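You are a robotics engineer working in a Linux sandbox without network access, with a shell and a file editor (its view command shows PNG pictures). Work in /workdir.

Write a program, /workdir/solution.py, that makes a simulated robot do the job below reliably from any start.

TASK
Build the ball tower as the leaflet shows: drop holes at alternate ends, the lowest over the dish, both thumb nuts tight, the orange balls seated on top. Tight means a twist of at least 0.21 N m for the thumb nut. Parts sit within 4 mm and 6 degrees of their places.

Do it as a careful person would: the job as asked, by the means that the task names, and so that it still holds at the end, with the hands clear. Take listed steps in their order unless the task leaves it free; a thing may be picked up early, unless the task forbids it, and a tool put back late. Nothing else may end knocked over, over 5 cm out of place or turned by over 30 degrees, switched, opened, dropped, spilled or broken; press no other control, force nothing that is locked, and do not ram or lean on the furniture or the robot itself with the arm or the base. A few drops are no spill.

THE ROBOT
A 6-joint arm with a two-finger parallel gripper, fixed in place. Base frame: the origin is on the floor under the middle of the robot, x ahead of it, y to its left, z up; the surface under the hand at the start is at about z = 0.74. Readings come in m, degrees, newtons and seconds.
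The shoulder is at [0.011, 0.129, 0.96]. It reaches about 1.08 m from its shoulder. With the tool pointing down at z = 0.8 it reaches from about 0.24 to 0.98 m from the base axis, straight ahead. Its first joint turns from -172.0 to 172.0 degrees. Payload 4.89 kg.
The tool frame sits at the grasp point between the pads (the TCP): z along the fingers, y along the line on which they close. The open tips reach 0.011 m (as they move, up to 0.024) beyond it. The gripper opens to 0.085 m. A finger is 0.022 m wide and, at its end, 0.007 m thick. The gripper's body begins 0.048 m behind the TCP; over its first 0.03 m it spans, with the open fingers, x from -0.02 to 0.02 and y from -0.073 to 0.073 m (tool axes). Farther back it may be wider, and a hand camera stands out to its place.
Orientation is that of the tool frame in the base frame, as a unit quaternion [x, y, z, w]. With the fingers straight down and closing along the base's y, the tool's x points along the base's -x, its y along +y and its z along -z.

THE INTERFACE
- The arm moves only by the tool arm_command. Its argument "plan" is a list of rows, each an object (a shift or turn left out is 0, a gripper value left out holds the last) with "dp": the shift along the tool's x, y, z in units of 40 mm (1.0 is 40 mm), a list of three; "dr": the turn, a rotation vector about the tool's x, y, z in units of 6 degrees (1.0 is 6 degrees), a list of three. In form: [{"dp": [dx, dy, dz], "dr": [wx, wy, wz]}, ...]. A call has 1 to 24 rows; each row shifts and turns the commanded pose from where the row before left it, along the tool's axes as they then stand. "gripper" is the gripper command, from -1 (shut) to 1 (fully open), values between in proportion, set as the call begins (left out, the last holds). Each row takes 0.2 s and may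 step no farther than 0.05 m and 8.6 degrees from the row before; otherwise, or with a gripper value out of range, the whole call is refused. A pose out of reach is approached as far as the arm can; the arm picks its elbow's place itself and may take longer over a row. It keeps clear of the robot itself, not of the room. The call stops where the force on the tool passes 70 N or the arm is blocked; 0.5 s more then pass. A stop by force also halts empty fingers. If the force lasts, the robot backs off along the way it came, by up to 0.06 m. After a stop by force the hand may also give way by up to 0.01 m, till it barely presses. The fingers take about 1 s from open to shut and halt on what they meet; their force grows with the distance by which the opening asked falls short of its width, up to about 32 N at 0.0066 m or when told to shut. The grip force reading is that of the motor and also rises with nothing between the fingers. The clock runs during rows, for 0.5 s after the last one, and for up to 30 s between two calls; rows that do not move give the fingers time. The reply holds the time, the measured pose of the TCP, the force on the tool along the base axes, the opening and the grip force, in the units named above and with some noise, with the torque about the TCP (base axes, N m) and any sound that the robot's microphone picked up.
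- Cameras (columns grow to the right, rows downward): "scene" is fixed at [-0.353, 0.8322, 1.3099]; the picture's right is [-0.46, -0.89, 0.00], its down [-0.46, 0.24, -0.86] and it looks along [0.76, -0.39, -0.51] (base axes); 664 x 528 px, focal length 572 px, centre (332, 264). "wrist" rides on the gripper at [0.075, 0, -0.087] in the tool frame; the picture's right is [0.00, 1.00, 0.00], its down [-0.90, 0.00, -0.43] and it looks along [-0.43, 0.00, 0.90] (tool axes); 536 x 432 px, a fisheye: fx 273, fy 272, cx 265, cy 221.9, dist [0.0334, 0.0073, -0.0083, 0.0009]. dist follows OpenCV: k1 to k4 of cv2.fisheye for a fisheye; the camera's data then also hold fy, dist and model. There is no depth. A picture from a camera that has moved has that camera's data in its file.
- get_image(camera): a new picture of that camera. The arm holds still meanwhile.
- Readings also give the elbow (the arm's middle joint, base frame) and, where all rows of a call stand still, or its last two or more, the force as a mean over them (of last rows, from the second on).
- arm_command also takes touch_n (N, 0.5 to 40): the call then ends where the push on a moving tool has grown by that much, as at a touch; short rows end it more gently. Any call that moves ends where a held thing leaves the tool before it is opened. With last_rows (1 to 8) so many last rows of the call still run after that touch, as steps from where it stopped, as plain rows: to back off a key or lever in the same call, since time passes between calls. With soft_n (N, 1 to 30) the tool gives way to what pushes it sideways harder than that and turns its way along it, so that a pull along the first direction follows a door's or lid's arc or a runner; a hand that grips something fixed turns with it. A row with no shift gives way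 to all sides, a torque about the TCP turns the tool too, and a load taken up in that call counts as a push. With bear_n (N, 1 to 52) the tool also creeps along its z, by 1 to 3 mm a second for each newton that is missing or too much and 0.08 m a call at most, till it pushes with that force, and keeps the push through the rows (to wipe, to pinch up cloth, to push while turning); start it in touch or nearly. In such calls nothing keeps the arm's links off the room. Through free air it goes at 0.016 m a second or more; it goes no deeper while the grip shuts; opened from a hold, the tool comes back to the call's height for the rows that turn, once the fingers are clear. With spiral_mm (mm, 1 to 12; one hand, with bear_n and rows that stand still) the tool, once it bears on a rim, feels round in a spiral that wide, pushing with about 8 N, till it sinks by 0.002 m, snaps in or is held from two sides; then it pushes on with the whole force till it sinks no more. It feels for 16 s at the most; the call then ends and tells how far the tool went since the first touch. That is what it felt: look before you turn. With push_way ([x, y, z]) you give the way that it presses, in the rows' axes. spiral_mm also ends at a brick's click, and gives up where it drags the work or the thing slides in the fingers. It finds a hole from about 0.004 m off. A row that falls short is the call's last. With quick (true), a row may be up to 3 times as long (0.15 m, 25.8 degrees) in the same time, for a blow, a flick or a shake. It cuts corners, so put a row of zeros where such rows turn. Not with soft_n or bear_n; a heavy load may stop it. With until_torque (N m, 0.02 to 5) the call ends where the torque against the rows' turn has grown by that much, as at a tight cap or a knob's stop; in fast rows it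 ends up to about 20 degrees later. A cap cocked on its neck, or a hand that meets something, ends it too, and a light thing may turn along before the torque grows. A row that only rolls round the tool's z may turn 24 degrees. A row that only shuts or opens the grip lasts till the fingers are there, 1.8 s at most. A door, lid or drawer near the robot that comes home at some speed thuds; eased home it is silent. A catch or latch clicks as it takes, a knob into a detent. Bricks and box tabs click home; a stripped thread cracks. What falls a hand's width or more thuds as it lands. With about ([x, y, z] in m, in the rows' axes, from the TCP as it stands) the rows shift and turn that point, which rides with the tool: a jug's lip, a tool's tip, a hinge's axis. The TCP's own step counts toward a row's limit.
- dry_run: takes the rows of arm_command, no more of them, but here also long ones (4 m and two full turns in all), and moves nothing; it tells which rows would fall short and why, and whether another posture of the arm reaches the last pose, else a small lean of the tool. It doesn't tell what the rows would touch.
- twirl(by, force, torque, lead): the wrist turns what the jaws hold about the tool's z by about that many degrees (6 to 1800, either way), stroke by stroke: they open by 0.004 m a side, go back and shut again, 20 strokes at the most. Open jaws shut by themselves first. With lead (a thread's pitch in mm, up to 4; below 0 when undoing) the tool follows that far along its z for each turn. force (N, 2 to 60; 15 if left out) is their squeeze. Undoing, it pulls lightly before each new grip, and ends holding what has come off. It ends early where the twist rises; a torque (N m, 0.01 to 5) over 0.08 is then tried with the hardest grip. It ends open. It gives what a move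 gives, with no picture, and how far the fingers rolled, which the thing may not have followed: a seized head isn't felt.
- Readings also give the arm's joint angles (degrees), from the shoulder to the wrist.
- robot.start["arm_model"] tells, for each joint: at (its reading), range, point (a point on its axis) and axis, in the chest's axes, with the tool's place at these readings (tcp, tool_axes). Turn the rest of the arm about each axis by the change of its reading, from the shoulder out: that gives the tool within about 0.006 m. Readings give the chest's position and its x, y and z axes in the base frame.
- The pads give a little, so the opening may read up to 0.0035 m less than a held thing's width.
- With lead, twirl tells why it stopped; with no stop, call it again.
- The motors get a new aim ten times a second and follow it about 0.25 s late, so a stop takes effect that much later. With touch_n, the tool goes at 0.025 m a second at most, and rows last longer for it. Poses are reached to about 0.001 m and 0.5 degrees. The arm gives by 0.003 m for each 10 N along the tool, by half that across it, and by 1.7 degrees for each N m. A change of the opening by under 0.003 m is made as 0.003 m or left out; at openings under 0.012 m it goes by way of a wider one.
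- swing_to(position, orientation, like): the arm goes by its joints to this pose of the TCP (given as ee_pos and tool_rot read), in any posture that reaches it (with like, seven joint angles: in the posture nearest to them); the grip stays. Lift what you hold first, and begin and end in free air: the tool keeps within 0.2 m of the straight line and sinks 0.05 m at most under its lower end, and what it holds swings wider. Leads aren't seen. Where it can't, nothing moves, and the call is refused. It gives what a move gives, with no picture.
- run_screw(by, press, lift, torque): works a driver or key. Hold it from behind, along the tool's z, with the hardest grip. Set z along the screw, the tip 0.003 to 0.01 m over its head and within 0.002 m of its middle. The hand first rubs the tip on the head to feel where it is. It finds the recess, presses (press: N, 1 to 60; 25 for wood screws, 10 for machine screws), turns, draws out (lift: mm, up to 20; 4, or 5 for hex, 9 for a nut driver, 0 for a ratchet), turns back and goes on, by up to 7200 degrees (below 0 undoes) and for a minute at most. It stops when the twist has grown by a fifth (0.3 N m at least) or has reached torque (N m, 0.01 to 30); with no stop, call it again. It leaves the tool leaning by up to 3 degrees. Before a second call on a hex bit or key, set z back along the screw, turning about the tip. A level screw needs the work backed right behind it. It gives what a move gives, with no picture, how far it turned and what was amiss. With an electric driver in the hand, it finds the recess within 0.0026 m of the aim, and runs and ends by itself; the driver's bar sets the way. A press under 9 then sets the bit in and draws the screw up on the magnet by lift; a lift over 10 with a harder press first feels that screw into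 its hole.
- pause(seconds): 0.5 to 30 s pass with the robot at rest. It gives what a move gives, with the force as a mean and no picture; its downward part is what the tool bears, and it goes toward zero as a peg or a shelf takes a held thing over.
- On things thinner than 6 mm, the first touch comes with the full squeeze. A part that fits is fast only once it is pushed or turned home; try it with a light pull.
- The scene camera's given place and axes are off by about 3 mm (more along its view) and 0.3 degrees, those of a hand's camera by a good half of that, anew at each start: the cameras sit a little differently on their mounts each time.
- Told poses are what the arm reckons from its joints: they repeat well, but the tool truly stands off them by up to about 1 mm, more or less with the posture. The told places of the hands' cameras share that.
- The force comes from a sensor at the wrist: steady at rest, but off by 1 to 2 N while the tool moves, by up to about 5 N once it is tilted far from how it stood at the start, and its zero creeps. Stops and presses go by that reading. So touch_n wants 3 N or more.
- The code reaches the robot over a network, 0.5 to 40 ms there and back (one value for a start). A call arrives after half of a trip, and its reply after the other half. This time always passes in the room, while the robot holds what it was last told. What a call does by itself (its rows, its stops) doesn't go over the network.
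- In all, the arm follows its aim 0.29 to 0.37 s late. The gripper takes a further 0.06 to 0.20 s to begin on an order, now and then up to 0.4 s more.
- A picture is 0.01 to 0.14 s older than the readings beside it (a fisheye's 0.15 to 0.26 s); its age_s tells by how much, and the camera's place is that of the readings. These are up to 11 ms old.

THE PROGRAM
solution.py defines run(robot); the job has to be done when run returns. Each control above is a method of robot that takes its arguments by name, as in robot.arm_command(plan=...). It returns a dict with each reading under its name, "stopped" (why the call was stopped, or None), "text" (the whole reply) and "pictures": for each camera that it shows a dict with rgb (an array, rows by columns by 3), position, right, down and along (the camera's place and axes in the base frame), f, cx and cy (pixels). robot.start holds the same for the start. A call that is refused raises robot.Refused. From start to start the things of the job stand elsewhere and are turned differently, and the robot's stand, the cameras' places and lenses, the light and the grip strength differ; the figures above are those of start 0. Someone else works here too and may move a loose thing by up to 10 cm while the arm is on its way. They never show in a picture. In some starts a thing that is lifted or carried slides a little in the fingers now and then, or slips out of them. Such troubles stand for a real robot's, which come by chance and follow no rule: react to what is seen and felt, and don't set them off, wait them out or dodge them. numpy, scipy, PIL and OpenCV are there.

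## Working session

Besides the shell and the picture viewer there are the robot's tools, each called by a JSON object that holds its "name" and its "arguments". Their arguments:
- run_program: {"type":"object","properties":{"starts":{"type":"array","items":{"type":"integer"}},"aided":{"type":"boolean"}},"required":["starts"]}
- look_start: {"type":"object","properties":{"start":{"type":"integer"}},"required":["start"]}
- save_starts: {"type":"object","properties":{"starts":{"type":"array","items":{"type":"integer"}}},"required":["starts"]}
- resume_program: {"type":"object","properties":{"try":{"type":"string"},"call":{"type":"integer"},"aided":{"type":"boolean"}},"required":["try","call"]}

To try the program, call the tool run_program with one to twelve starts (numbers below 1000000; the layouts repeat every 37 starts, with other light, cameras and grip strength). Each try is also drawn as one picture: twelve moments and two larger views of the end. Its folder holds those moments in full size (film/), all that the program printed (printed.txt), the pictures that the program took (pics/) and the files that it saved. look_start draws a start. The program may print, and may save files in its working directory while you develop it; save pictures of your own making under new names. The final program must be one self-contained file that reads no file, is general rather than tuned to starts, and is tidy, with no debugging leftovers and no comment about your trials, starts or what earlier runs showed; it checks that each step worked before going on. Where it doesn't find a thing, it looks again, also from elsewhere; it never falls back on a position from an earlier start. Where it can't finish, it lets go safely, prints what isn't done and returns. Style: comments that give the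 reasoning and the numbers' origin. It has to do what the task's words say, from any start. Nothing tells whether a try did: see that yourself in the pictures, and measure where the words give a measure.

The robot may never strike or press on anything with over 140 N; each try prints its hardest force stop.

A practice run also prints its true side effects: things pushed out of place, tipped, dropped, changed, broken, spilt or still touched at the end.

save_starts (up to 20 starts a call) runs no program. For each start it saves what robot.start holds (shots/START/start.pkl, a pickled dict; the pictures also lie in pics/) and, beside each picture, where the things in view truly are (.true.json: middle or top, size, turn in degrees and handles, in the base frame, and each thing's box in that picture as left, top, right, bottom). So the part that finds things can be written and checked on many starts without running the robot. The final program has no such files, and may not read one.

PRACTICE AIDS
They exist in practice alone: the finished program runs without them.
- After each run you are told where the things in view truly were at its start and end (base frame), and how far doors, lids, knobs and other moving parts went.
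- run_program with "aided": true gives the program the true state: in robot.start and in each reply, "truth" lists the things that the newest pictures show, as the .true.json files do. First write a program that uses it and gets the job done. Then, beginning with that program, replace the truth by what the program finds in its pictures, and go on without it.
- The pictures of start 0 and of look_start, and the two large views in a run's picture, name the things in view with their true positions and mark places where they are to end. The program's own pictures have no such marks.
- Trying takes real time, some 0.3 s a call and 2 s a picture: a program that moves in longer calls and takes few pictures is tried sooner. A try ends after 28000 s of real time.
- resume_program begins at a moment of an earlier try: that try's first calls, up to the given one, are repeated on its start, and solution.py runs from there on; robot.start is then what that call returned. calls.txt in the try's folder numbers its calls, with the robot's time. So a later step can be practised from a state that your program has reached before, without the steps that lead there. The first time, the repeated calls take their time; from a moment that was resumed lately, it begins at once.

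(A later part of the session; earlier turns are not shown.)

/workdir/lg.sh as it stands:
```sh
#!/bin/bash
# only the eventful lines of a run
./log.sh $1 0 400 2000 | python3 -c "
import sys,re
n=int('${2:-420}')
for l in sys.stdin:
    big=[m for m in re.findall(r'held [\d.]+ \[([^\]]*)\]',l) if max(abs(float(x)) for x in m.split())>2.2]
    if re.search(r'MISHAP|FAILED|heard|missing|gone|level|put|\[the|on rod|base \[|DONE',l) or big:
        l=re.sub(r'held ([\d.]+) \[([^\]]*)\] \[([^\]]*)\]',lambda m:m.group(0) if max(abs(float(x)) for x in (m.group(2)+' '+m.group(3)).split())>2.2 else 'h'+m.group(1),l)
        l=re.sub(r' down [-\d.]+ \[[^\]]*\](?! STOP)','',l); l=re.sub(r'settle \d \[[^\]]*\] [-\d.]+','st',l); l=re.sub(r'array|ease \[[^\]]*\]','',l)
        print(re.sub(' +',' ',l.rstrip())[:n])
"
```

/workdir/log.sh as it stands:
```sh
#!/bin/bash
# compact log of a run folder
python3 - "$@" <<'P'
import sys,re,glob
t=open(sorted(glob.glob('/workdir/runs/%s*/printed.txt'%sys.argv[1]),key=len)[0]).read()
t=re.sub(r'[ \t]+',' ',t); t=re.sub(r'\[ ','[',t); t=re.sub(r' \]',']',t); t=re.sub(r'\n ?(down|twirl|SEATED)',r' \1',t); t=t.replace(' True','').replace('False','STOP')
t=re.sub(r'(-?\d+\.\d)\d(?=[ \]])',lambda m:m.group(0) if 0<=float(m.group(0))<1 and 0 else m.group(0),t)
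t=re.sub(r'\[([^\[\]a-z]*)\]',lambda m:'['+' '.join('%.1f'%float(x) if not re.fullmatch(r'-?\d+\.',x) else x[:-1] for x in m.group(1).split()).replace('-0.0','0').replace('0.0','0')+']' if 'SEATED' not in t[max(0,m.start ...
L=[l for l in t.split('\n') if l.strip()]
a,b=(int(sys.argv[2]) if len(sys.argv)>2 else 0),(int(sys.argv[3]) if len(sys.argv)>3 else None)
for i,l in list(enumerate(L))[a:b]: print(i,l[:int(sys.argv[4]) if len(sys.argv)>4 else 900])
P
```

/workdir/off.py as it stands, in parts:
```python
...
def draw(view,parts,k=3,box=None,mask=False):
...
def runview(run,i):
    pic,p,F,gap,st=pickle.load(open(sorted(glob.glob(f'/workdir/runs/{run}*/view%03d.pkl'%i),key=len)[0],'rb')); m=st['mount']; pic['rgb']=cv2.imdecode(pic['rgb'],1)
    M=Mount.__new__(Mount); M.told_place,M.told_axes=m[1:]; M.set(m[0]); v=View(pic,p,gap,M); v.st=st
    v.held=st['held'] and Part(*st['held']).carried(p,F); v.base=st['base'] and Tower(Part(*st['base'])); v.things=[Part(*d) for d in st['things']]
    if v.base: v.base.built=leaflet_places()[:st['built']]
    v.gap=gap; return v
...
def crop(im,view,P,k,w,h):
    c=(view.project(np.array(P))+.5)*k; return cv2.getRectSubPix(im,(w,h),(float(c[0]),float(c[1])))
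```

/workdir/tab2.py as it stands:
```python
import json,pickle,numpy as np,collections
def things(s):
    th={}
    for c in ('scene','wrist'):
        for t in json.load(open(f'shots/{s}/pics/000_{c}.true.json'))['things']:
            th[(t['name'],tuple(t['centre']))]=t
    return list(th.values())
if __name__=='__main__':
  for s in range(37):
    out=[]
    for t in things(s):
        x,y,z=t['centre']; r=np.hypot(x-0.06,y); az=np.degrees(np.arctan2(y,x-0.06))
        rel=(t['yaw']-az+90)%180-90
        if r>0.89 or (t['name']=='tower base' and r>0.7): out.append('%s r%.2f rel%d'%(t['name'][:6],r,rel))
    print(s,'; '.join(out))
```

{"name": "run_program", "arguments": {"starts": [0,1,3,4,7,8,10], "aided": true}}

```text
start 0: the program ran to its end; ended at 971 s after 493 calls; force stops 0; side effects: tower spacer1 on the floor; picture: runs/038_start0/film.png
truly, at the start (base frame, m): tower base middle [0.527, 0.424, 0.851], turned -46.0 degrees; catch dish middle [0.351, 0.789, 0.748], turned 38.0 degrees; metal spacer middle [0.359, 0.61, 0.748], turned 124.0 degrees; metal spacer middle [0.269, 0.573, 0.76], turned -137.0 degrees; red tower ramp middle [0.54, 0.079, 0.747], turned -59.0 degrees; metal spacer middle [0.362, 0.368, 0.752], turned -95.0 degrees; metal spacer middle [0.614, 0.477, 0.752], turned -74.0 degrees; yellow tower ramp middle [0.788, 0.355, 0.747], turned -44.0 degrees; metal spacer middle [0.471, 0.599, 0.752], turned 177.0 degrees; metal spacer middle [0.259, 0.52, 0.76], turned 31.0 degrees; green tower ramp middle [0.682, 0.116, 0.747], turned 133.0 degrees; metal spacer middle [0.587, 0.535, 0.752], turned -3.0 degrees; metal spacer middle [0.448, 0.323, 0.752], turned 173.0 degrees; blue tower ramp middle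 [0.724, 0.226, 0.747], turned 129.0 degrees; top bar middle [0.837, 0.509, 0.754], turned -178.0 degrees; orange ball middle [0.16, 0.778, 0.749], turned 72.0 degrees
truly, at the end (base frame, m): tower base middle [0.527, 0.424, 0.851], turned -46.0 degrees; catch dish middle [0.573, 0.374, 0.769], turned 68.0 degrees; metal spacer middle [0.601, 0.345, 0.812], turned -179.0 degrees; red tower ramp middle [0.527, 0.424, 0.792], turned -47.0 degrees; metal spacer middle [0.452, 0.503, 0.773], turned -55.0 degrees; metal spacer middle [0.601, 0.346, 0.851], turned 132.0 degrees; yellow tower ramp middle [0.526, 0.424, 0.831], turned 134.0 degrees; metal spacer middle [0.452, 0.502, 0.851], turned 173.0 degrees; metal spacer middle [0.453, 0.502, 0.812], turned 12.0 degrees; green tower ramp middle [0.527, 0.423, 0.87], turned -46.0 degrees; metal spacer middle [0.453, 0.502, 0.89], turned -7.0 degrees; metal spacer middle [0.601, 0.346, 0.773], turned -166.0 degrees; blue tower ramp middle [0.724, 0.226, 0.747], turned 129.0 degrees; top bar middle [0.837, 0.509, 0.754], turned -178.0 degrees; orange ball middle [0.16, 0.778, 0.749], turned 72.0 degrees; orange ball middle [0.22, 0.589, 0.755], turned 120.0 degrees
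                                                                                                                                                                                                                                                                                                                                                                                                                                                                                                                                                                                                                                                                                                                                                                                                                                                                                                                                                                                                                                                                                                                                                                                                                                                                                                                                                                                                                                                                                                                                                                                                                                                                                                                                                                                                                                                                                                                                                                                                                                                                                                                                                                                                                                                                                                                                                                                                                                                                                                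                                                    
FAILED the spacer could not be built in cpu 40

start 1: the program ran to its end; ended at 2083 s after 901 calls; force stops 0; side effects: none; picture: runs/038_start1/film.png
truly, at the start (base frame, m): tower base middle [0.695, 0.389, 0.851], turned -148.0 degrees; catch dish middle [0.453, 0.737, 0.748], turned 134.0 degrees; metal spacer middle [0.449, 0.6, 0.76], turned 21.0 degrees; metal spacer middle [0.372, 0.759, 0.752], turned 134.0 degrees; red tower ramp middle [0.817, 0.214, 0.747], turned -49.0 degrees; metal spacer middle [0.346, 0.409, 0.752], turned -63.0 degrees; metal spacer middle [0.601, 0.514, 0.752], turned -35.0 degrees; yellow tower ramp middle [0.924, 0.3, 0.747], turned -44.0 degrees; metal spacer middle [0.529, 0.71, 0.752], turned 100.0 degrees; metal spacer middle [0.314, 0.497, 0.752], turned 18.0 degrees; green tower ramp middle [0.667, 0.054, 0.747], turned 174.0 degrees; metal spacer middle [0.604, 0.459, 0.752], turned -125.0 degrees; metal spacer middle [0.564, 0.417, 0.752], turned -32.0 degrees; blue tower ramp middle [0.868, 0.271, 0.747], turned 131.0 degrees; top bar middle [0.977, 0.467, 0.754], turned -5.0 degrees; orange ball middle [0.2, 0.603, 0.749], turned -144.0 degrees
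truly, at the end (base frame, m): tower base middle [0.695, 0.382, 0.851], turned -151.0 degrees; catch dish middle [0.636, 0.349, 0.769], turned -158.0 degrees; metal spacer middle [0.6, 0.329, 0.812], turned -4.0 degrees; metal spacer middle [0.6, 0.33, 0.89], turned 171.0 degrees; red tower ramp middle [0.695, 0.382, 0.792], turned -151.0 degrees; metal spacer middle [0.79, 0.433, 0.773], turned -68.0 degrees; metal spacer middle [0.789, 0.433, 0.851], turned -152.0 degrees; yellow tower ramp middle [0.694, 0.382, 0.831], turned 29.0 degrees; metal spacer middle [0.6, 0.329, 0.851], turned 54.0 degrees; metal spacer middle [0.601, 0.329, 0.773], turned 0.0 degrees; green tower ramp middle [0.695, 0.381, 0.87], turned -151.0 degrees; metal spacer middle [0.789, 0.434, 0.89], turned 141.0 degrees; metal spacer middle [0.789, 0.433, 0.812], turned -124.0 degrees; blue tower ramp middle [0.694, 0.381, 0.909], turned 29.0 degrees; top bar middle [0.694, 0.381, 0.931], turned -151.0 degrees; orange ball middle [0.749, 0.411, 0.951], turned -175.0 degrees
                                                                                                                                                                                                                                                                                                                                                                                                                                                                                                                                                                                                                                                                                                                                                                                                                                                                                                                                                                                                                                                                                                                                                                                                                                                                                                                                                                                   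                                                                                                                                                                                                                                                                                                                                                                                                                                                                                                                                                                                                                                                                                                                                                                                                                                                                                                                                                                                                                                                                                                                                                                                                    
DONE cpu 49

start 3: the program ran to its end; ended at 1821 s after 751 calls; force stops 0; side effects: none; picture: runs/038_start3/film.png
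truly, at the start (base frame, m): tower base middle [0.604, 0.381, 0.851], turned 137.0 degrees; catch dish middle [0.412, 0.738, 0.748], turned 133.0 degrees; metal spacer middle [0.448, 0.333, 0.752], turned 20.0 degrees; metal spacer middle [0.394, 0.527, 0.76], turned 42.0 degrees; red tower ramp middle [0.632, 0.07, 0.747], turned 171.0 degrees; metal spacer middle [0.378, 0.698, 0.752], turned -35.0 degrees; metal spacer middle [0.47, 0.38, 0.752], turned 136.0 degrees; yellow tower ramp middle [0.903, 0.243, 0.747], turned 147.0 degrees; metal spacer middle [0.669, 0.512, 0.752], turned -24.0 degrees; metal spacer middle [0.253, 0.413, 0.752], turned -17.0 degrees; green tower ramp middle [0.78, 0.124, 0.747], turned 127.0 degrees; metal spacer middle [0.503, 0.249, 0.752], turned -157.0 degrees; metal spacer middle [0.456, 0.684, 0.752], turned -89.0 degrees; blue tower ramp middle [0.967, 0.411, 0.747], turned 167.0 degrees; top bar middle [0.792, 0.501, 0.754], turned -143.0 degrees; orange ball middle [0.312, 0.578, 0.755], turned 135.0 degrees
truly, at the end (base frame, m): tower base middle [0.603, 0.38, 0.851], turned 138.0 degrees; catch dish middle [0.552, 0.425, 0.769], turned 77.0 degrees; metal spacer middle [0.682, 0.308, 0.812], turned -20.0 degrees; metal spacer middle [0.683, 0.308, 0.851], turned -10.0 degrees; red tower ramp middle [0.602, 0.38, 0.792], turned 138.0 degrees; metal spacer middle [0.522, 0.452, 0.89], turned -72.0 degrees; metal spacer middle [0.522, 0.452, 0.812], turned 178.0 degrees; yellow tower ramp middle [0.602, 0.381, 0.831], turned -42.0 degrees; metal spacer middle [0.683, 0.308, 0.89], turned -54.0 degrees; metal spacer middle [0.683, 0.308, 0.773], turned -56.0 degrees; green tower ramp middle [0.603, 0.38, 0.87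], turned 138.0 degrees; metal spacer middle [0.522, 0.452, 0.773], turned -120.0 degrees; metal spacer middle [0.522, 0.452, 0.851], turned -101.0 degrees; blue tower ramp middle [0.602, 0.38, 0.909], turned -42.0 degrees; top bar middle [0.602, 0.38, 0.931], turned 138.0 degrees; orange ball middle [0.649, 0.339, 0.951], turned 34.0 degrees
                                                                                                                                                                                                                                                                                                                                                                                                                                                                                                                                                                                                                                                                                                                                                                                                                                                                                                                                                                                                                                                                                                                                                                                                                                                                                                                                                                                                                                                                                                                                                                                                                                                                                                                                                                                                                                                                                                                                                                                                                                                                                                                                       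                                                                                                                                                                                                                                                                                                                                                                                                                                                
DONE cpu 39

start 4: the program ran to its end; ended at 975 s after 502 calls; force stops 0; side effects: none; picture: runs/038_start4/film.png
truly, at the start (base frame, m): tower base middle [0.577, 0.508, 0.851], turned -45.0 degrees; catch dish middle [0.428, 0.89, 0.748], turned -134.0 degrees; metal spacer middle [0.467, 0.487, 0.752], turned 156.0 degrees; metal spacer middle [0.253, 0.803, 0.752], turned -121.0 degrees; red tower ramp middle [0.805, 0.282, 0.747], turned -51.0 degrees; metal spacer middle [0.75, 0.594, 0.752], turned 33.0 degrees; metal spacer middle [0.272, 0.6, 0.752], turned 81.0 degrees; yellow tower ramp middle [0.867, 0.417, 0.747], turned -45.0 degrees; metal spacer middle [0.518, 0.663, 0.752], turned 2.0 degrees; metal spacer middle [0.399, 0.648, 0.76], turned -135.0 degrees; green tower ramp middle [0.605, 0.232, 0.747], turned 120.0 degrees; metal spacer middle [0.602, 0.76, 0.752], turned -88.0 degrees; metal spacer middle [0.199, 0.824, 0.752], turned 55.0 degrees; blue tower ramp middle [0.834, 0.345, 0.747], turned 134.0 degrees; top bar middle [0.964, 0.501, 0.754], turned -72.0 degrees; orange ball middle [0.381, 0.854, 0.749], turned -83.0 degrees
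truly, at the end (base frame, m): tower base middle [0.577, 0.508, 0.851], turned -45.0 degrees; catch dish middle [0.624, 0.459, 0.769], turned 151.0 degrees; metal spacer middle [0.653, 0.432, 0.773], turned 146.0 degrees; metal spacer middle [0.501, 0.585, 0.851], turned -136.0 degrees; red tower ramp middle [0.577, 0.508, 0.792], turned -45.0 degrees; metal spacer middle [0.501, 0.585, 0.89], turned -40.0 degrees; metal spacer middle [0.502, 0.585, 0.773], turned 67.0 degrees; yellow tower ramp middle [0.576, 0.508, 0.831], turned 135.0 degrees; metal spacer middle [0.653, 0.431, 0.812], turned 33.0 degrees; metal spacer middle [0.501, 0.585, 0.812], turned -136.0 degrees; green tower ramp middle [0.577, 0.508, 0.87], turned -45.0 degrees; metal spacer middle [0.653, 0.431, 0.89], turned -101.0 degrees; metal spacer middle [0.653, 0.431, 0.851], turned -6.0 degrees; blue tower ramp middle [0.577, 0.508, 0.909], turned 134.0 degrees; top bar middle [0.955, 0.5, 0.754], turned -84.0 degrees; orange ball middle [0.381, 0.854, 0.749], turned -83.0 degrees
                                                                                                                                                                                                                                                                                                                                                                                                                                                                                                                                                                                                                                                                                                                                                                                                                                                                                                                                                                                                                                                                                                                                                                                                                                                                                                                                                                               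                                                                                                                                                                                                                                                                                                                                                                                                                                                                                                                                                                                                                                                                                                                                                                                                                                                                                                                                                                                                                                                                                                                                                                                 
FAILED no bar is to be seen cpu 29

start 7: the program ran to its end; ended at 1457 s after 673 calls; force stops 0; side effects: none; picture: runs/038_start7/film.png
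truly, at the start (base frame, m): tower base middle [0.378, 0.404, 0.851], turned -136.0 degrees; catch dish middle [0.408, 0.757, 0.748], turned 158.0 degrees; metal spacer middle [0.598, 0.462, 0.752], turned -104.0 degrees; metal spacer middle [0.381, 0.672, 0.76], turned -63.0 degrees; red tower ramp middle [0.748, 0.193, 0.747], turned -44.0 degrees; metal spacer middle [0.497, 0.407, 0.752], turned -7.0 degrees; metal spacer middle [0.27, 0.569, 0.748], turned 139.0 degrees; yellow tower ramp middle [0.818, 0.327, 0.747], turned 132.0 degrees; metal spacer middle [0.554, 0.54, 0.752], turned -139.0 degrees; metal spacer middle [0.164, 0.537, 0.752], turned -141.0 degrees; green tower ramp middle [0.601, 0.243, 0.747], turned -44.0 degrees; metal spacer middle [0.184, 0.727, 0.752], turned 129.0 degrees; metal spacer middle [0.634, 0.393, 0.752], turned 84.0 degrees; blue tower ramp middle [0.765, 0.277, 0.747], turned 131.0 degrees; top bar middle [0.859, 0.452, 0.754], turned -40.0 degrees; orange ball middle [0.255, 0.454, 0.749], turned -176.0 degrees
truly, at the end (base frame, m): tower base middle [0.378, 0.404, 0.851], turned -136.0 degrees; catch dish middle [0.33, 0.355, 0.769], turned 98.0 degrees; metal spacer middle [0.301, 0.329, 0.812], turned -101.0 degrees; metal spacer middle [0.456, 0.479, 0.89], turned -80.0 degrees; red tower ramp middle [0.379, 0.404, 0.792], turned -136.0 degrees; metal spacer middle [0.302, 0.328, 0.773], turned -1.0 degrees; metal spacer middle [0.301, 0.328, 0.89], turned 109.0 degrees; yellow tower ramp middle [0.379, 0.403, 0.831], turned 44.0 degrees; metal spacer middle [0.456, 0.479, 0.851], turned -94.0 degrees; metal spacer middle [0.456, 0.478, 0.773], turned -159.0 degrees; green tower ramp middle [0.379, 0.404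, 0.87], turned -136.0 degrees; metal spacer middle [0.301, 0.328, 0.851], turned 114.0 degrees; metal spacer middle [0.456, 0.479, 0.812], turned 105.0 degrees; blue tower ramp middle [0.379, 0.403, 0.909], turned 44.0 degrees; top bar middle [0.379, 0.403, 0.931], turned -136.0 degrees; orange ball middle [0.255, 0.454, 0.749], turned -176.0 degrees
                                                                                                                                                                                                                                                                                                                                                                                                                                                                                                                                                                                                                                                                                                                                                                                                                                                                                                                                                                                                                                                                                                                                                                                                                                                                                                                                                                                                                                                                                                                                                                                                                                                                                                                                                                                                                                                                                                                                                                                                                                                                                                                              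                                                                                                                                                                                                                                                                                                                                                                                                                                  
FAILED no nut is to be seen cpu 46

start 8: the program ran to its end; ended at 950 s after 501 calls; force stops 0; side effects: none; picture: runs/038_start8/film.png
truly, at the start (base frame, m): tower base middle [0.624, 0.438, 0.851], turned -57.0 degrees; catch dish middle [0.514, 0.779, 0.748], turned -53.0 degrees; metal spacer middle [0.248, 0.612, 0.752], turned -16.0 degrees; metal spacer middle [0.498, 0.853, 0.752], turned 119.0 degrees; red tower ramp middle [0.892, 0.208, 0.747], turned 132.0 degrees; metal spacer middle [0.686, 0.572, 0.752], turned -73.0 degrees; metal spacer middle [0.447, 0.817, 0.752], turned -120.0 degrees; yellow tower ramp middle [0.955, 0.307, 0.747], turned 147.0 degrees; metal spacer middle [0.392, 0.421, 0.752], turned 67.0 degrees; metal spacer middle [0.633, 0.675, 0.752], turned -170.0 degrees; green tower ramp middle [0.816, 0.208, 0.747], turned 136.0 degrees; metal spacer middle [0.397, 0.725, 0.748], turned 47.0 degrees; metal spacer middle [0.542, 0.363, 0.752], turned -85.0 degrees; blue tower ramp middle [0.612, 0.182, 0.747], turned 162.0 degrees; top bar middle [0.988, 0.508, 0.754], turned -75.0 degrees; orange ball middle [0.227, 0.689, 0.749], turned -54.0 degrees
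truly, at the end (base frame, m): tower base middle [0.623, 0.437, 0.851], turned -56.0 degrees; catch dish middle [0.661, 0.382, 0.769], turned -123.0 degrees; metal spacer middle [0.563, 0.526, 0.812], turned -29.0 degrees; metal spacer middle [0.562, 0.527, 0.89], turned 97.0 degrees; red tower ramp middle [0.622, 0.437, 0.792], turned -56.0 degrees; metal spacer middle [0.684, 0.347, 0.812], turned -89.0 degrees; metal spacer middle [0.683, 0.347, 0.851], turned 159.0 degrees; yellow tower ramp middle [0.623, 0.437, 0.831], turned 124.0 degrees; metal spacer middle [0.563, 0.527, 0.773], turned 47.0 degrees; metal spacer middle [0.563, 0.526, 0.851], turned -117.0 degrees; green tower ramp middle [0.623, 0.438, 0.87], turned -56.0 degrees; metal spacer middle [0.684, 0.347, 0.89], turned -93.0 degrees; metal spacer middle [0.684, 0.348, 0.773], turned -34.0 degrees; blue tower ramp middle [0.624, 0.437, 0.909], turned 124.0 degrees; top bar middle [0.994, 0.511, 0.758], turned -75.0 degrees; orange ball middle [0.227, 0.689, 0.749], turned -54.0 degrees
                                                                                                                                                                                                                                                                                                                                                                                                                                                                                                                                                                                                                                                                                                                                                                                                                                                                                                                                                                                                                                                                                                                                                                                                                                                                                                                                                                             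                                                                                                                                                                                                                                                                                                                                                                                                                                                                                                                                                                                                                                                                                                                                                                                                                                                                                                                                                                                                                                                                                                                                                                                   
FAILED no bar is to be seen cpu 31

start 10: the program ran to its end; ended at 1418 s after 557 calls; force stops 0; side effects: none; picture: runs/038_start10/film.png
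truly, at the start (base frame, m): tower base middle [0.54, 0.406, 0.851], turned -45.0 degrees; catch dish middle [0.38, 0.798, 0.748], turned 21.0 degrees; metal spacer middle [0.277, 0.375, 0.752], turned 129.0 degrees; metal spacer middle [0.273, 0.641, 0.76], turned 1.0 degrees; red tower ramp middle [0.772, 0.173, 0.747], turned -43.0 degrees; metal spacer middle [0.192, 0.493, 0.752], turned 14.0 degrees; metal spacer middle [0.42, 0.362, 0.752], turned -56.0 degrees; yellow tower ramp middle [0.836, 0.231, 0.747], turned -50.0 degrees; metal spacer middle [0.452, 0.685, 0.752], turned 61.0 degrees; metal spacer middle [0.455, 0.537, 0.752], turned -105.0 degrees; green tower ramp middle [0.613, 0.018, 0.747], turned -65.0 degrees; metal spacer middle [0.391, 0.517, 0.76], turned -78.0 degrees; metal spacer middle [0.477, 0.657, 0.752], turned 131.0 degrees; blue tower ramp middle [0.649, 0.489, 0.747], turned -19.0 degrees; top bar middle [0.937, 0.378, 0.754], turned -73.0 degrees; orange ball middle [0.247, 0.716, 0.749], turned -146.0 degrees
truly, at the end (base frame, m): tower base middle [0.54, 0.406, 0.851], turned -45.0 degrees; catch dish middle [0.588, 0.357, 0.769], turned 88.0 degrees; metal spacer middle [0.464, 0.482, 0.773], turned 102.0 degrees; metal spacer middle [0.617, 0.329, 0.851], turned -27.0 degrees; red tower ramp middle [0.54, 0.406, 0.792], turned -45.0 degrees; metal spacer middle [0.464, 0.482, 0.812], turned -24.0 degrees; metal spacer middle [0.617, 0.329, 0.773], turned -60.0 degrees; yellow tower ramp middle [0.541, 0.406, 0.831], turned 135.0 degrees; metal spacer middle [0.616, 0.329, 0.89], turned 16.0 degrees; metal spacer middle [0.464, 0.482, 0.851], turned -20.0 degrees; green tower ramp middle [0.54, 0.405, 0.87], turned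 -45.0 degrees; metal spacer middle [0.617, 0.329, 0.812], turned -77.0 degrees; metal spacer middle [0.464, 0.482, 0.89], turned 112.0 degrees; blue tower ramp middle [0.541, 0.406, 0.909], turned 135.0 degrees; top bar middle [0.54, 0.406, 0.931], turned -45.0 degrees; orange ball middle [0.524, 0.421, 0.951], turned 109.0 degrees
                                                                                                                                                                                                                                                                                                                                                                                                                                                                                                                                                                                                                                                                                                                                                                                                                                                                                                                                                                                                                                                                                                                                                                                                                                                                                                                                                                                                                                                                                                                                                                                                                                                                                                                                                                                                                                                                                                                                                                                                                                                                                                                                                 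                                                                                                                                                                                                                                                                                                                                                                                                                                      
DONE cpu 30
```

```bash
cd /workdir; for s in 0 4 7 8; do echo "== $s"; ./lg.sh 038_start$s 520; done
```

```text
== 0
4 take spacer [0 0] 0.51 [-0.3 0.6] gap 17.6 28.0 h0.56 h0.64 sight 0.71 [-0.1 -0.1] 0.61 st down 14.51 [-0.2 0.1 -1.2] STOP h0.45 level [-0.4 1.3 0] -47.5 SEATED spacer 0.64/0.9 | t190 c101 v29
7 take spacer [0 0] 0.62 [-0.4 0.2] gap 16.8 25.0 h0.6 low 376 127 h0.51 sight 0.72 [-0.1 -0.5] 0.51 st down 43.6 [0.5 0.7 -0.2] STOP h0.61 level [0 0.1 0] -18.1 SEATED spacer 0.67/0.9 | t353 c182 v43
8 take yellow [6 0] 0.78 [0.2 0.6] gap 34.0 29.2 h0.76 held 0.71 [-0.2 -0.1 3.6] [0 -1.4 0.3] h0.83 sight 0.77 [-0.3 0.2] 0.7 st SEATED yellow 0.80/0.6 | t414 c209 v48
9 take spacer [12 0] 0.62 [-0.1 0.7] gap 18.0 27.8 h0.38 low 57 102 h0.53 sight 0.62 [-0.8 -0.5] 0.63 st down 44.14 [0.6 1.6 -0.2] STOP h0.52 level [0.5 -0.5 0] -17.79 down 44.37 [-0.3 -0.3 -0.6] STOP h0.49 level [0.4 0 0] -17.68 SEATED spacer 0.62/1.7 | t463 c239 v54
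11 MISHAP the spacer is not in the fingers | t479 c246 v55
12 missing {'spacer': 1} found [('spacer', ([645.97, 425.98, 752.]), 0, 0.87)] | t514 c263 v62
13 take spacer [12 0] 0.64 [0 0.9] gap 18.0 30.5 h0.46 low 38 124 h0.5 sight 0.71 [-0.1 -0.2] 0.42 st down 44.89 [0.2 2.5 -1.2] STOP h0.63 level [0.1 -0.1 0] -16.69 SEATED spacer 0.56/0.7 | t557 c288 v67
16 take spacer L [45 0] 1.0 [0 1.3] gap 16.4 25.9 h0.47 [heard: thud] [heard: thud, thud] LOST at [0.7 0.1 1.0]
17 MISHAP the spacer is not in the fingers | t675 c342 v78
18 missing {'spacer': 1} found [] | t709 c360 v85
19 missing {'spacer': 1} found [] | t709 c360 v85
21 missing {'spacer': 1} found [('spacer', ([272.35, 891.25, 749.]), 1, 0.5)] | t744 c386 v98
23 MISHAP the fingers came down on something beside the spacer | t761 c391 v99
24 missing {'spacer': 1} found [('spacer', ([272.83, 891.81, 749.]), 1, 0.96)] | t797 c410 v106
26 MISHAP the fingers came down on something beside the spacer | t811 c415 v107
27 missing {'spacer': 1} found [('spacer', ([273.2 , 892.23, 749.]), 1, 0.96)] | t847 c434 v114
29 MISHAP the fingers came down on something beside the spacer | t861 c439 v115
30 missing {'spacer': 1} found [('spacer', ([272.79, 891.48, 749.]), 1, 0.99)] | t897 c458 v122
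32 MISHAP the fingers came down on something beside the spacer | t911 c463 v123
33 missing {'spacer': 1} found [('spacer', ([272.34, 892.09, 749.]), 1, 0.95)] | t947 c482 v130
35 MISHAP the fingers came down on something beside the spacer | t961 c487 v131
36 FAILED the spacer could not be built in | t961 c487 v131
37 FAILED the spacer could not be built in cpu 40
== 4
4 MISHAP the spacer is not in the fingers | t126 c62 v21
5 missing {'spacer': 1} found [('spacer', ([430.11, 522.62, 752.]), 0, 0.87)] | t163 c79 v28
12 take spacer [0 0] 0.57 [-0.4 0] gap 18.1 22.6 held 0.57 [-0.7 0 0.1] [0.1 -2.3 -0] low 266 124 h0.59 sight 0.76 [-0.7 -0.4] 0.64 st down 45.19 [0.7 2.6 -0.7] STOP h0.62 level [0.2 0.3 -0] -16.84 SEATED spacer 0.60/0.5 | t512 c246 v59
13 take spacer [0 0] 0.58 [-0.5 0.6] gap 16.8 21.5 held 0.55 [0.1 0.2 0] [0.1 -2.6 -0] low 562 133 h0.61 sight 0.74 [-0.1 0.2] 0.7 st down 44.66 [0.2 -0.1 -0.5] STOP h0.63 level [0 -0.1 0] -17.31 SEATED spacer 0.56/0.4 | t563 c273 v64
15 take spacer [-6 0] 0.61 [-0.6 0.6] gap 18.1 23.6 h0.47 low 157 171 held 0.68 [0.2 0.1 0.1] [0.1 -2.7 0] sight 0.79 [0.2 0.2] 0.6 st down 59.84 [0.2 1.7 -0.2] STOP h0.63 level [-0.8 1.0 0] -1.13 down 44.33 [1.1 2.1 -1.2] STOP held 0.57 [-0.9 0.1 1.4] [0.1 2.6 -0] level [2.1 -1.7 0] -18.87 SEATED spacer 0.53/0.4 | t694 c337 v75
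17 take blue [0 0] 0.8 [-0.3 0.6] gap 34.0 24.7 h0.76 low 184 150 h0.75 h0.75 sight 0.79 [-0.2 -0.4] 0.77 st down 3.03 [-0.2 0.3 0.9] STOP held 0.72 [0.3 -0.1 2.7] [-0.1 -0.7 -0] level [0.5 0.3 -0] -58.59 down 0.02 [-0.2 0 1.0] STOP SEATED blue 0.78/0.1 | t799 c392 v85
19 MISHAP the bar is not in the fingers | t818 c398 v86
20 missing {'bar': 1} found [] | t861 c418 v93
22 missing {'bar': 1} found [] | t898 c444 v106
23 missing {'bar': 1} found [] | t965 c498 v133
24 FAILED no bar is to be seen | t965 c498 v133
25 FAILED no bar is to be seen cpu 29
== 7
9 MISHAP the yellow is not in the fingers | t374 c183 v42
10 missing {'ramp': 1, 'spacer': 1} found [('yellow', ([822.79, 329.99, 747.5]), 0, 0.9)] | t406 c200 v48
11 missing {'spacer': 1} found [] | t406 c200 v48
12 take yellow [6 0] 0.9 [-0.7 0.3] gap 33.9 32.0 h0.8 low 364 166 h0.83 h0.83 sight 0.8 [0 0] 0.72 st down 124.52 [-0.3 -0.3 0.6] STOP held 0.77 [-0.5 0 2.3] [0 -0.3 -0.1] level [-0.2 0.1 0] -15.35 down 0.19 [-0.7 0.3 0.9] STOP SEATED yellow 0.79/0.9 | t476 c233 v54
17 missing {'spacer': 1} found [('spacer', ([268.65, 569.83, 749.]), 1, 0.49)] | t696 c349 v84
18 take spacer L [45 0] 0.46 [1.8 -0.2] gap 16.8 28.1 held 0.52 [-6.7 0.2 7.2] [0 -12.9 0] put -0.04 | t734 c361 v86
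21 MISHAP the fingers came down on something beside the blue | t782 c385 v91
22 missing {'ramp': 1} found [('blue', ([819.24, 271.28, 747.5]), 0, 0.89)] | t815 c402 v97
26 take nut [8 0] 0.67 [-0.8 0.6] gap 27.5 28.9 h0.48 put 0.47 | t1160 c490 v113
28 MISHAP the nut is not in the fingers | t1176 c500 v115
29 missing {'nut': 1} found [('nut', ([517.74, 241.19, 747.]), 0, 0.65)] | t1204 c514 v121
30 take nut [0 0] 0.58 [-1.6 0.5] gap 28.0 31.8 held 0.46 [0.4 0.1 1.3] [-0.1 4.9 0] low 92 145 h0.44 sight 0.78 [-0.4 -0.4] 0.54 st down 9.66 [-0.2 -0.3 -0.5] STOP held 0.39 [0.1 -0.1 0.6] [0.2 2.3 0] level [1.2 -1.8 0] -1.93 down 8.34 [-0.2 0.3 -0.2] STOP h0.32 level [-0.1 -0 0] -2.82 h0.33 sight 0.77 [-0.1 -0.1] 0.56 st down 7.11 [0.2 -0.1 -0.1] STOP held 0.4 [1.2 -0.1 -0.4] [0 -7.8 0] level [-3.5 7.0 0] -3.54 down 6.91 [-0.1 -0.1 -0.5] STOP h0.35 level [-0.1 -0.3 0] -4.07 h0.39 sight 0.81 [-0.5 -0.1] 0.63 st do
31 MISHAP a thumb nut does not come tight | t1318 c575 v131
32 missing {'nut': 1} found [] | t1342 c589 v137
33 missing {'nut': 1} found [] | t1342 c589 v137
34 0.11/0.2 0.10/0.8 0.09/0.3 0.09/0.9 on rod 0.11 946.0 | t1342 c589 v137
35 missing {'nut': 1} found [] | t1378 c615 v150
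36 missing {'nut': 1} found [] | t1378 c615 v150
37 missing {'nut': 1} found [] | t1444 c669 v177
38 missing {'nut': 1} found [] | t1444 c669 v177
39 FAILED no nut is to be seen | t1444 c669 v177
40 FAILED no nut is to be seen cpu 46
== 8
7 MISHAP the spacer is not where it was | t260 c128 v33
8 missing {'spacer': 1} found [('spacer', ([173.01, 550.83, 752.]), 0, 0.88)] | t288 c144 v39
15 MISHAP the green is not in the fingers | t534 c267 v61
16 missing {'ramp': 1} found [('green', ([816.77, 209.6 , 747.5]), 0, 0.89)] | t561 c283 v67
19 take spacer L [45 0] 1.0 [2 0.7] gap 16.3 22.2 h0.65 low 244 0 put 1.04 | t709 c350 v78
23 MISHAP the bar is not in the fingers | t811 c401 v88
24 missing {'bar': 1} found [] | t838 c417 v94
26 missing {'bar': 1} found [] | t874 c443 v107
27 missing {'bar': 1} found [] | t940 c497 v134
28 FAILED no bar is to be seen | t940 c497 v134
29 FAILED no bar is to be seen cpu 31
```

```bash
cd /workdir && for s in 1 3 10; do echo "== $s"; ./lg.sh 038_start$s 420; done
```

```text
== 1
2 MISHAP the dish is not in the fingers | t84 c45 v18
3 missing {'dish': 1} found [('dish', ([548.82, 560.02, 748.]), 0, 0.9)] | t120 c64 v25
5 MISHAP the dish is not in the fingers | t138 c71 v26
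6 missing {'dish': 1} found [('dish', ([496.87, 477.56, 748.]), 0, 0.91)] | t176 c90 v33
12 MISHAP the red is not in the fingers | t318 c158 v46
13 missing {'ramp': 1} found [('red', ([816.45, 213.73, 747.5]), 0, 0.84)] | t359 c177 v53
14 take red [6 0] 0.83 [-0.1 0.3] gap 33.9 31.9 h0.7 low 132 188 h0.73 h0.74 sight 0.68 [0.6 0.4] 0.6 st down 156.93 [-0.8 0 -0.5] STOP held 0.63 [0.2 0.1 0.2] [0 -2.7 -0.1] level [-1.3 2.5 0] -15.04 down 157.3 [-2.0 0.4 0.6] STOP h0.64 level [-1.2 1.3 0] -15.99 down -0.75 [0.5 0.2 1.6] STOP SEATED red 0.71/0.9 | t474 c232 v60
17 MISHAP the spacer is not in the fingers | t530 c259 v65
18 missing {'spacer': 1} found [('spacer', ([617.2 , 475.52, 752.]), 0, 0.8)] | t565 c276 v72
20 take yellow [-12 0] 0.89 [1.0 0.6] gap 33.9 32.1 h0.78 low 237 189 h0.84 h0.81 sight 0.8 [-1.7 -0.8] 0.02 st down 137.68 [0.4 -0.2 0] STOP h0.83 level [0.3 0 0] 0.21 SEATED yellow 0.84/0.8 | t690 c337 v82
21 take spacer [-18 0] 0.51 [-0.5 0.5] gap 17.7 28.9 h0.6 h0.61 sight 0.74 [-0.2 0.7] 0.64 st down 60.22 [-0.6 -0.2 1] STOP h0.68 level [0 -0.5 0] -1.84 down 60.32 [-0.6 -0.2 -0.5] STOP h0.64 level [0.1 0.2 -0] -1.75 h0.68 sight 0.73 [-1.0 -0.2] 0.53 st down 59.99 [0.3 0.1 -0.4] STOP h0.63 level [-0.4 2.2 0] -2.02 down 59.37 [0.7 0 -0.5] STOP h0.62 level [0 0.6 -0] -2.25 h0.64 sight 0.72 [-0.3 -0.2] 0.53 st down 57.8
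22 MISHAP the spacer does not go in | t822 c439 v102
23 [heard: thud] LOST at [0.7 0.2 1.1]
24 MISHAP the spacer is not in the fingers | t849 c451 v106
25 missing {'spacer': 1} found [('spacer', ([804.37, 199.53, 749.]), 1, 0.65)] | t880 c468 v113
28 MISHAP the spacer is not in the fingers | t951 c500 v119
29 missing {'spacer': 1} found [('spacer', ([436.81, 742.82, 749.]), 1, 0.58)] | t988 c519 v126
32 take spacer L [52 0] 1.0 [2 0.7] gap 16.5 27.1 held 0.54 [-2.7 0.5 2.8] [-0.1 -0 -0] low 196 0 put -0.63 | t1118 c580 v137
34 MISHAP the spacer is not where it was | t1126 c584 v138
35 missing {'spacer': 1} found [('spacer', ([637.4 , 140.98, 752.]), 0, 0.77)] | t1160 c602 v145
37 take spacer L [52 0] 1.0 [2 2] gap 16.8 28.4 h0.42 low 551 79 put 0.4 | t1234 c635 v151
38 take spacer [0 0] 0.66 [-3.1 0.5] gap 16.5 28.0 h0.4 low 166 98 h0.41 sight 0.63 [-0.2 -0.2] 0.46 st down 59.14 [1.1 0.5 -0.7] STOP h0.43 level [0 0.2 0] -2.89 down 42.81 [0.8 1.4 0.4] STOP held 0.44 [0.2 -0.1 0.2] [0 15.0 -0] level [4.2 -14.3 0] -18.95 down 44.39 [0.5 -0.4 -0.2] STOP held 0.43 [-0.3 0 -0.6] [0 -3.7 -0] level [-0.6 3.1 0] -17.03 SEATED spacer 0.26/0.4 | t1287 c671 v158
39 MISHAP the spacer is not to be seen in its place | t1287 c671 v158
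40 missing {'spacer': 1} found [] | t1318 c688 v165
41 missing {'spacer': 1} found [('spacer', ([599.65, 329.73, 891.]), 0, 0.65)] | t1318 c688 v165
44 take bar [0 -20] 0.85 [0.2 -0.7] gap 36.0 30.6 h0.62 put 0.11 | t1416 c728 v172
47 take nut [16 0] 0.71 [0 1.2] gap 27.3 28.7 h0.44 low 413 0 put -0.34 | t1724 c801 v183
48 take nut [0 0] 0.75 [0.2 -0.5] gap 26.7 34.3 h0.54 low 378 97 h0.35 sight 0.75 [0.4 -0.5] 0.39 st down 10.38 [0.9 1.4 0.7] STOP h0.53 level [0.3 -1.1 0] -0.3 down 0.75 [-1.1 1.2 0.4] STOP twirl 1050.0 2.92 None twirl 1950.0 1.02 None twirl 2168.0 0.72 the twist at the wrist rose to the torque asked for SEATED nut 0.62/0.9 | t1943 c834 v188
57 DONE cpu 49
== 3
5 take red [6 0] 0.85 [0.5 0.3] gap 34.1 38.7 h0.77 low 172 189 held 0.66 [-0.5 0 3.2] [0 -0.3 0.1] h0.76 sight 0.76 [-0.3 -0.5] 0.8 st SEATED red 0.78/1.0 | t258 c125 v33
11 MISHAP the spacer is not where it was | t454 c217 v51
12 missing {'spacer': 1} found [('spacer', ([447.41, 734.79, 752.]), 0, 0.78)] | t490 c236 v58
16 take spacer [0 0] 0.66 [-0.3 0.4] gap 17.6 38.6 h0.51 low 181 116 h0.56 sight 0.71 [-0.9 0.1] 0.66 st down 44.39 [1.1 1.9 -0.5] STOP h0.53 level [0.1 -0.1 0] -17.38 SEATED spacer 0.54/0.7 | t684 c331 v76
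17 take blue [12 0] 0.89 [-0.2 0.4] gap 34.1 38.2 h0.82 [heard: thud] LOST at [0.8 0.4 1.1]
18 MISHAP the blue is not in the fingers | t707 c341 v78
19 missing {'ramp': 1} found [('blue', ([864.07, 361.38, 747.5]), 0, 0.87)] | t744 c358 v85
22 take nut [24 0] 0.84 [0.2 0.8] gap 27.9 36.3 h0.39 put -1.07 | t900 c427 v97
23 take nut [0 0] 0.56 [-1.1 -0.2] gap 27.5 35.5 h0.58 low 111 106 h0.59 sight 0.81 [0.1 -0.3] 0.42 st down 10.74 [-0.3 0.5 -0.1] STOP h0.62 level [0.1 0.4 -0] 0.21 down 1.22 [-0.1 0.4 0.3] STOP twirl 1050.0 3.22 None twirl 1950.0 0.52 None twirl 2150.0 0.02 the twist at the wrist rose to the torque asked for SEATED nut 0.73/1.3 | t1126 c461 v102
25 MISHAP the nut is not in the fingers | t1146 c470 v104
26 missing {'nut': 1} found [('nut', ([606.31, 569.73, 747.]), 0, 0.61)] | t1180 c488 v111
27 take nut [8 0] 0.58 [-0.1 0.5] gap 27.9 34.8 held 0.39 [1.8 0.1 0.1] [-0.1 12.9 0] put 1.95 | t1214 c502 v113
28 take nut [0 0] 0.52 [0.7 -0.1] gap 27.9 36.5 held 0.37 [0 -0.1 1.2] [-0.1 4.9 0] low 289 123 h0.43 sight 0.76 [-0.5 0.3] 0.44 st down 9.84 [0.1 -0.2 0.5] STOP held 0.48 [0.3 0.6 -6.8] [0.2 -8.6 0] level [-4.4 7.0 0] 5.62 down 16.15 [0.4 -0.2 0.6] STOP h0.42 level [-0.2 0.3 0] 5.33 h0.51 sight 0.65 [-0.4 -0.2] 0.41 st down 16.9 [0.2 0 -2.5] STOP h0.44 level [0.5 -0.2 0] 5.62 down 16.41 [0.5 0 -2.4] STOP held 0.53 [
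29 MISHAP a thumb nut does not come tight | t1432 c640 v132
30 missing {'nut': 1} found [('nut', ([437.33, 226.9 , 747.]), 0, 0.79)] | t1464 c657 v139
40 DONE cpu 39
== 10
7 MISHAP the spacer is not in the fingers | t271 c135 v34
8 missing {'spacer': 1} found [('spacer', ([212.21, 433.91, 752.]), 0, 0.81)] | t306 c154 v41
11 take yellow [6 0] 0.85 [0.5 -0.2] gap 34.0 34.5 h0.82 low 115 282 held 0.78 [-0.7 0 5.7] [-0.1 -2.0 0.3] h0.84 sight 0.84 [-0.2 -0.3] 0.83 st SEATED yellow 0.80/0.7 | t442 c220 v54
16 MISHAP the spacer is not in the fingers | t608 c301 v69
17 missing {'spacer': 1} found [('spacer', ([486.88, 638.12, 752.]), 0, 0.87)] | t643 c320 v76
21 take bar [0 12] 0.83 [0.5 -0.1] gap 36.3 36.6 h0.6 low 385 0 put 1.75 | t806 c398 v91
24 take nut [0 0] 0.72 [-0.5 0.4] gap 27.6 34.2 h0.57 low 294 166 h0.65 sight 0.84 [0 0] 0.45 st down 11.46 [-0.5 -0.1 0.4] STOP h0.6 level [0.1 -1.1 0] 0.7 down 5.37 [-2.7 -0.1 -0.4] STOP held 0.64 [-0.6 0 0.8] [0.2 6.3 0] level [1.9 -5.8 0] -6.41 down 0.27 [0.3 0.6 1.1] STOP twirl 1050.0 3.62 None twirl 1950.0 1.12 None twirl 2154.0 0.32 the twist at the wrist rose to the torque asked for SEATED nut 0.57/0.6 | t128
33 DONE cpu 30
```

```bash
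cd /workdir && cat log.sh; ./log.sh 038_start4 17 25 900; ./log.sh 038_start8 21 29 900; ./log.sh 038_start0 14 24 600
```

```text
#!/bin/bash
# compact log of a run folder
python3 - "$@" <<'P'
import sys,re,glob
t=open(sorted(glob.glob('/workdir/runs/%s*/printed.txt'%sys.argv[1]),key=len)[0]).read()
t=re.sub(r'[ \t]+',' ',t); t=re.sub(r'\[ ','[',t); t=re.sub(r' \]',']',t); t=re.sub(r'\n ?(down|twirl|SEATED)',r' \1',t); t=t.replace(' True','').replace('False','STOP')
t=re.sub(r'(-?\d+\.\d)\d(?=[ \]])',lambda m:m.group(0) if 0<=float(m.group(0))<1 and 0 else m.group(0),t)
t=re.sub(r'\[([^\[\]a-z]*)\]',lambda m:'['+' '.join('%.1f'%float(x) if not re.fullmatch(r'-?\d+\.',x) else x[:-1] for x in m.group(1).split()).replace('-0.0','0').replace('0.0','0')+']' if 'SEATED' not in t[max(0,m.start()-16):m.start()] and ',' not in m.group(1) else m.group(0),t)
L=[l for l in t.split('\n') if l.strip()]
a,b=(int(sys.argv[2]) if len(sys.argv)>2 else 0),(int(sys.argv[3]) if len(sys.argv)>3 else None)
for i,l in list(enumerate(L))[a:b]: print(i,l[:int(sys.argv[4]) if len(sys.argv)>4 else 900])
P
17 take blue [0 0] 0.8 [-0.3 0.6] gap 34.0 24.7 held 0.76 [0.8 0.1 -0.4] [0 0.2 0] low 184 150 held 0.75 [0 0 -0.1] [-0.1 -0.4 0] held 0.75 [0 0.1 -0.1] [0 -0.2 -0.1] sight 0.79 [-0.2 -0.4] 0.77 settle 2 [-0.1 -0.1] -0.11  down 45.03 [-0.2 0.3 0]  down 3.33 [1.8 1.9 3.5] ease [0.7 0.9 3.7]  down 3.03 [-0.2 0.3 0.9] STOP held 0.72 [0.3 -0.1 2.7] [-0.1 -0.7 -0] level [0.5 0.3 -0] -58.59  down 0.02 [-0.2 0 1.0] STOP  SEATED blue 0.78/0.1 | t799 c392 v85
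18 take bar [-30 -24] 0.66 [-0.6 1.1] gap 26.0 0.1 LOST at [1.0 0.5 0.8] 
19 MISHAP the bar is not in the fingers | t818 c398 v86
20 missing {'bar': 1} found [] | t861 c418 v93
21  SEATED bar 0.24/0.7 0.22/0.4 0.26/1.0 0.18/0.6 | t861 c418 v93
22 missing {'bar': 1} found [] | t898 c444 v106
23 missing {'bar': 1} found [] | t965 c498 v133
24 FAILED no bar is to be seen | t965 c498 v133
21 take blue [0 0] 0.84 [0.3 0.3] gap 34.0 25.3 held 0.77 [0.7 0.3 -0.2] [0.1 0.1 0] low 152 173 held 0.71 [0 -0.1 -0.1] [0.1 0 0.1] held 0.73 [0 0 0.2] [0.1 -0.3 -0.1] sight 0.8 [0.5 0.1] 0.81 settle 2 [0.1 -0.1] 0.11  down 44.4 [-0.3 -0.8 0.3]  down 0.5 [0.3 -0.6 1.1]  SEATED blue 0.76/0.2 | t794 c395 v87
22 take bar [45 22] 0.82 [0.3 0.8] gap 26.8 1.5 LOST at [1.0 0.5 0.8] 
23 MISHAP the bar is not in the fingers | t811 c401 v88
24 missing {'bar': 1} found [] | t838 c417 v94
25  SEATED bar 0.22/0.3 0.19/1.1 0.17/0.3 | t838 c417 v94
26 missing {'bar': 1} found [] | t874 c443 v107
27 missing {'bar': 1} found [] | t940 c497 v134
28 FAILED no bar is to be seen | t940 c497 v134
14 take green [0 0] 0.65 [0.1 1.2] gap 34.0 30.0 held 0.71 [0.5 0.3 -0.3] [-0.1 0.3 0.2] low 299 214 held 0.67 [0.3 -0.1 0] [0 -0.5 0.1] held 0.69 [-1.6 0.1 -0.3] [0 0.2 0] sight 0.59 [0 -0.1] 0.67 settle 0 [0.1 0] 0.08  down 83.23 [0.3 0 0.1]  down 40.23 [0.2 0.9 0.4]  down 0.63 [1.0 2.6 1.3]  SEATED green 0.69/1.3 | t614 c313 v72
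15 take spacer [12 0] 0.66 [-0.2 0.8] gap 18.0 27.6 held 0.52 [-0.2 0.2 -0.2] [-0.1 -1.9 0] held 0.53 [0.2 -0.1 -0.1] [-0.1 0 0] sight 0.68 [0 -0.1] 0.61 settle 0 [0.1 0] 0.0  down 26.92 [0.3 0.2 -0.1]  down -2.58 [-0.1 0.2 -0.4]  SEATED spacer 0.44/0.7 | t649 c330 v76
16 take spacer L [45 0] 1.0 [0 1.3] gap 16.4 25.9 held 0.47 [-0.3 0.2 0.7] [0 -1.5 0] [heard: thud] [heard: thud, thud] LOST at [0.7 0.1 1.0] 
17 MISHAP the spacer is not in the fingers | t675 c342 v78
18 missing {'spacer': 1} found [] | t709 c360 v85
19 missing {'spacer': 1} found [] | t709 c360 v85
20  SEATED spacer 0.19/2.6 0.22/3.2 0.11/1.6 0.18/0.6 | t709 c360 v85
21 missing {'spacer': 1} found [('spacer', array([272.35, 891.25, 749.]), 1, 0.5)] | t744 c386 v98
22 take spacer L [-38 0] 1.0 [0 6.7] 
23 MISHAP the fingers came down on something beside the spacer | t761 c391 v99
```

```bash
cd /workdir && cat mont.py; cat > t/o2.py <<'E'
import sys; sys.path.insert(0,'/workdir')
from off import *
ims=[]
for run,idx,P in (('038_start4',(86,91,92,93),[.955,.5,.754]),('038_start8',(88,92,93,94),[.994,.511,.758])):
    for i in idx:
        v=runview(run,i); ims.append(crop(draw(v,[],2),v,P,2,480,480))
cv2.imwrite('v/a.png',np.vstack([np.hstack(ims[:4]),np.hstack(ims[4:])]))
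E
python3 t/o2.py
```

```text
import sys,cv2,numpy as np
def mont(files,out,cols=3,scale=1.0,crop=None):
    ims=[cv2.imread(f) if isinstance(f,str) else f for f in files]
    if crop: ims=[i[crop[1]:crop[3],crop[0]:crop[2]] for i in ims]
    h,w=ims[0].shape[:2]; h=int(h*scale); w=int(w*scale)
    ims=[cv2.resize(i,(w,h),interpolation=cv2.INTER_CUBIC if scale>=1 else cv2.INTER_AREA) for i in ims]
    for i,f in zip(ims,files):
        if isinstance(f,str): cv2.putText(i,f.split('/')[-1][:9],(3,14),0,0.45,(255,0,255),1)
    while len(ims)%cols: ims.append(ims[0]*0)
    cv2.imwrite(out,np.vstack([np.hstack(ims[i:i+cols]) for i in range(0,len(ims),cols)]))
if __name__=='__main__': mont(sys.argv[4:],sys.argv[1],int(sys.argv[2]),float(sys.argv[3]))
```

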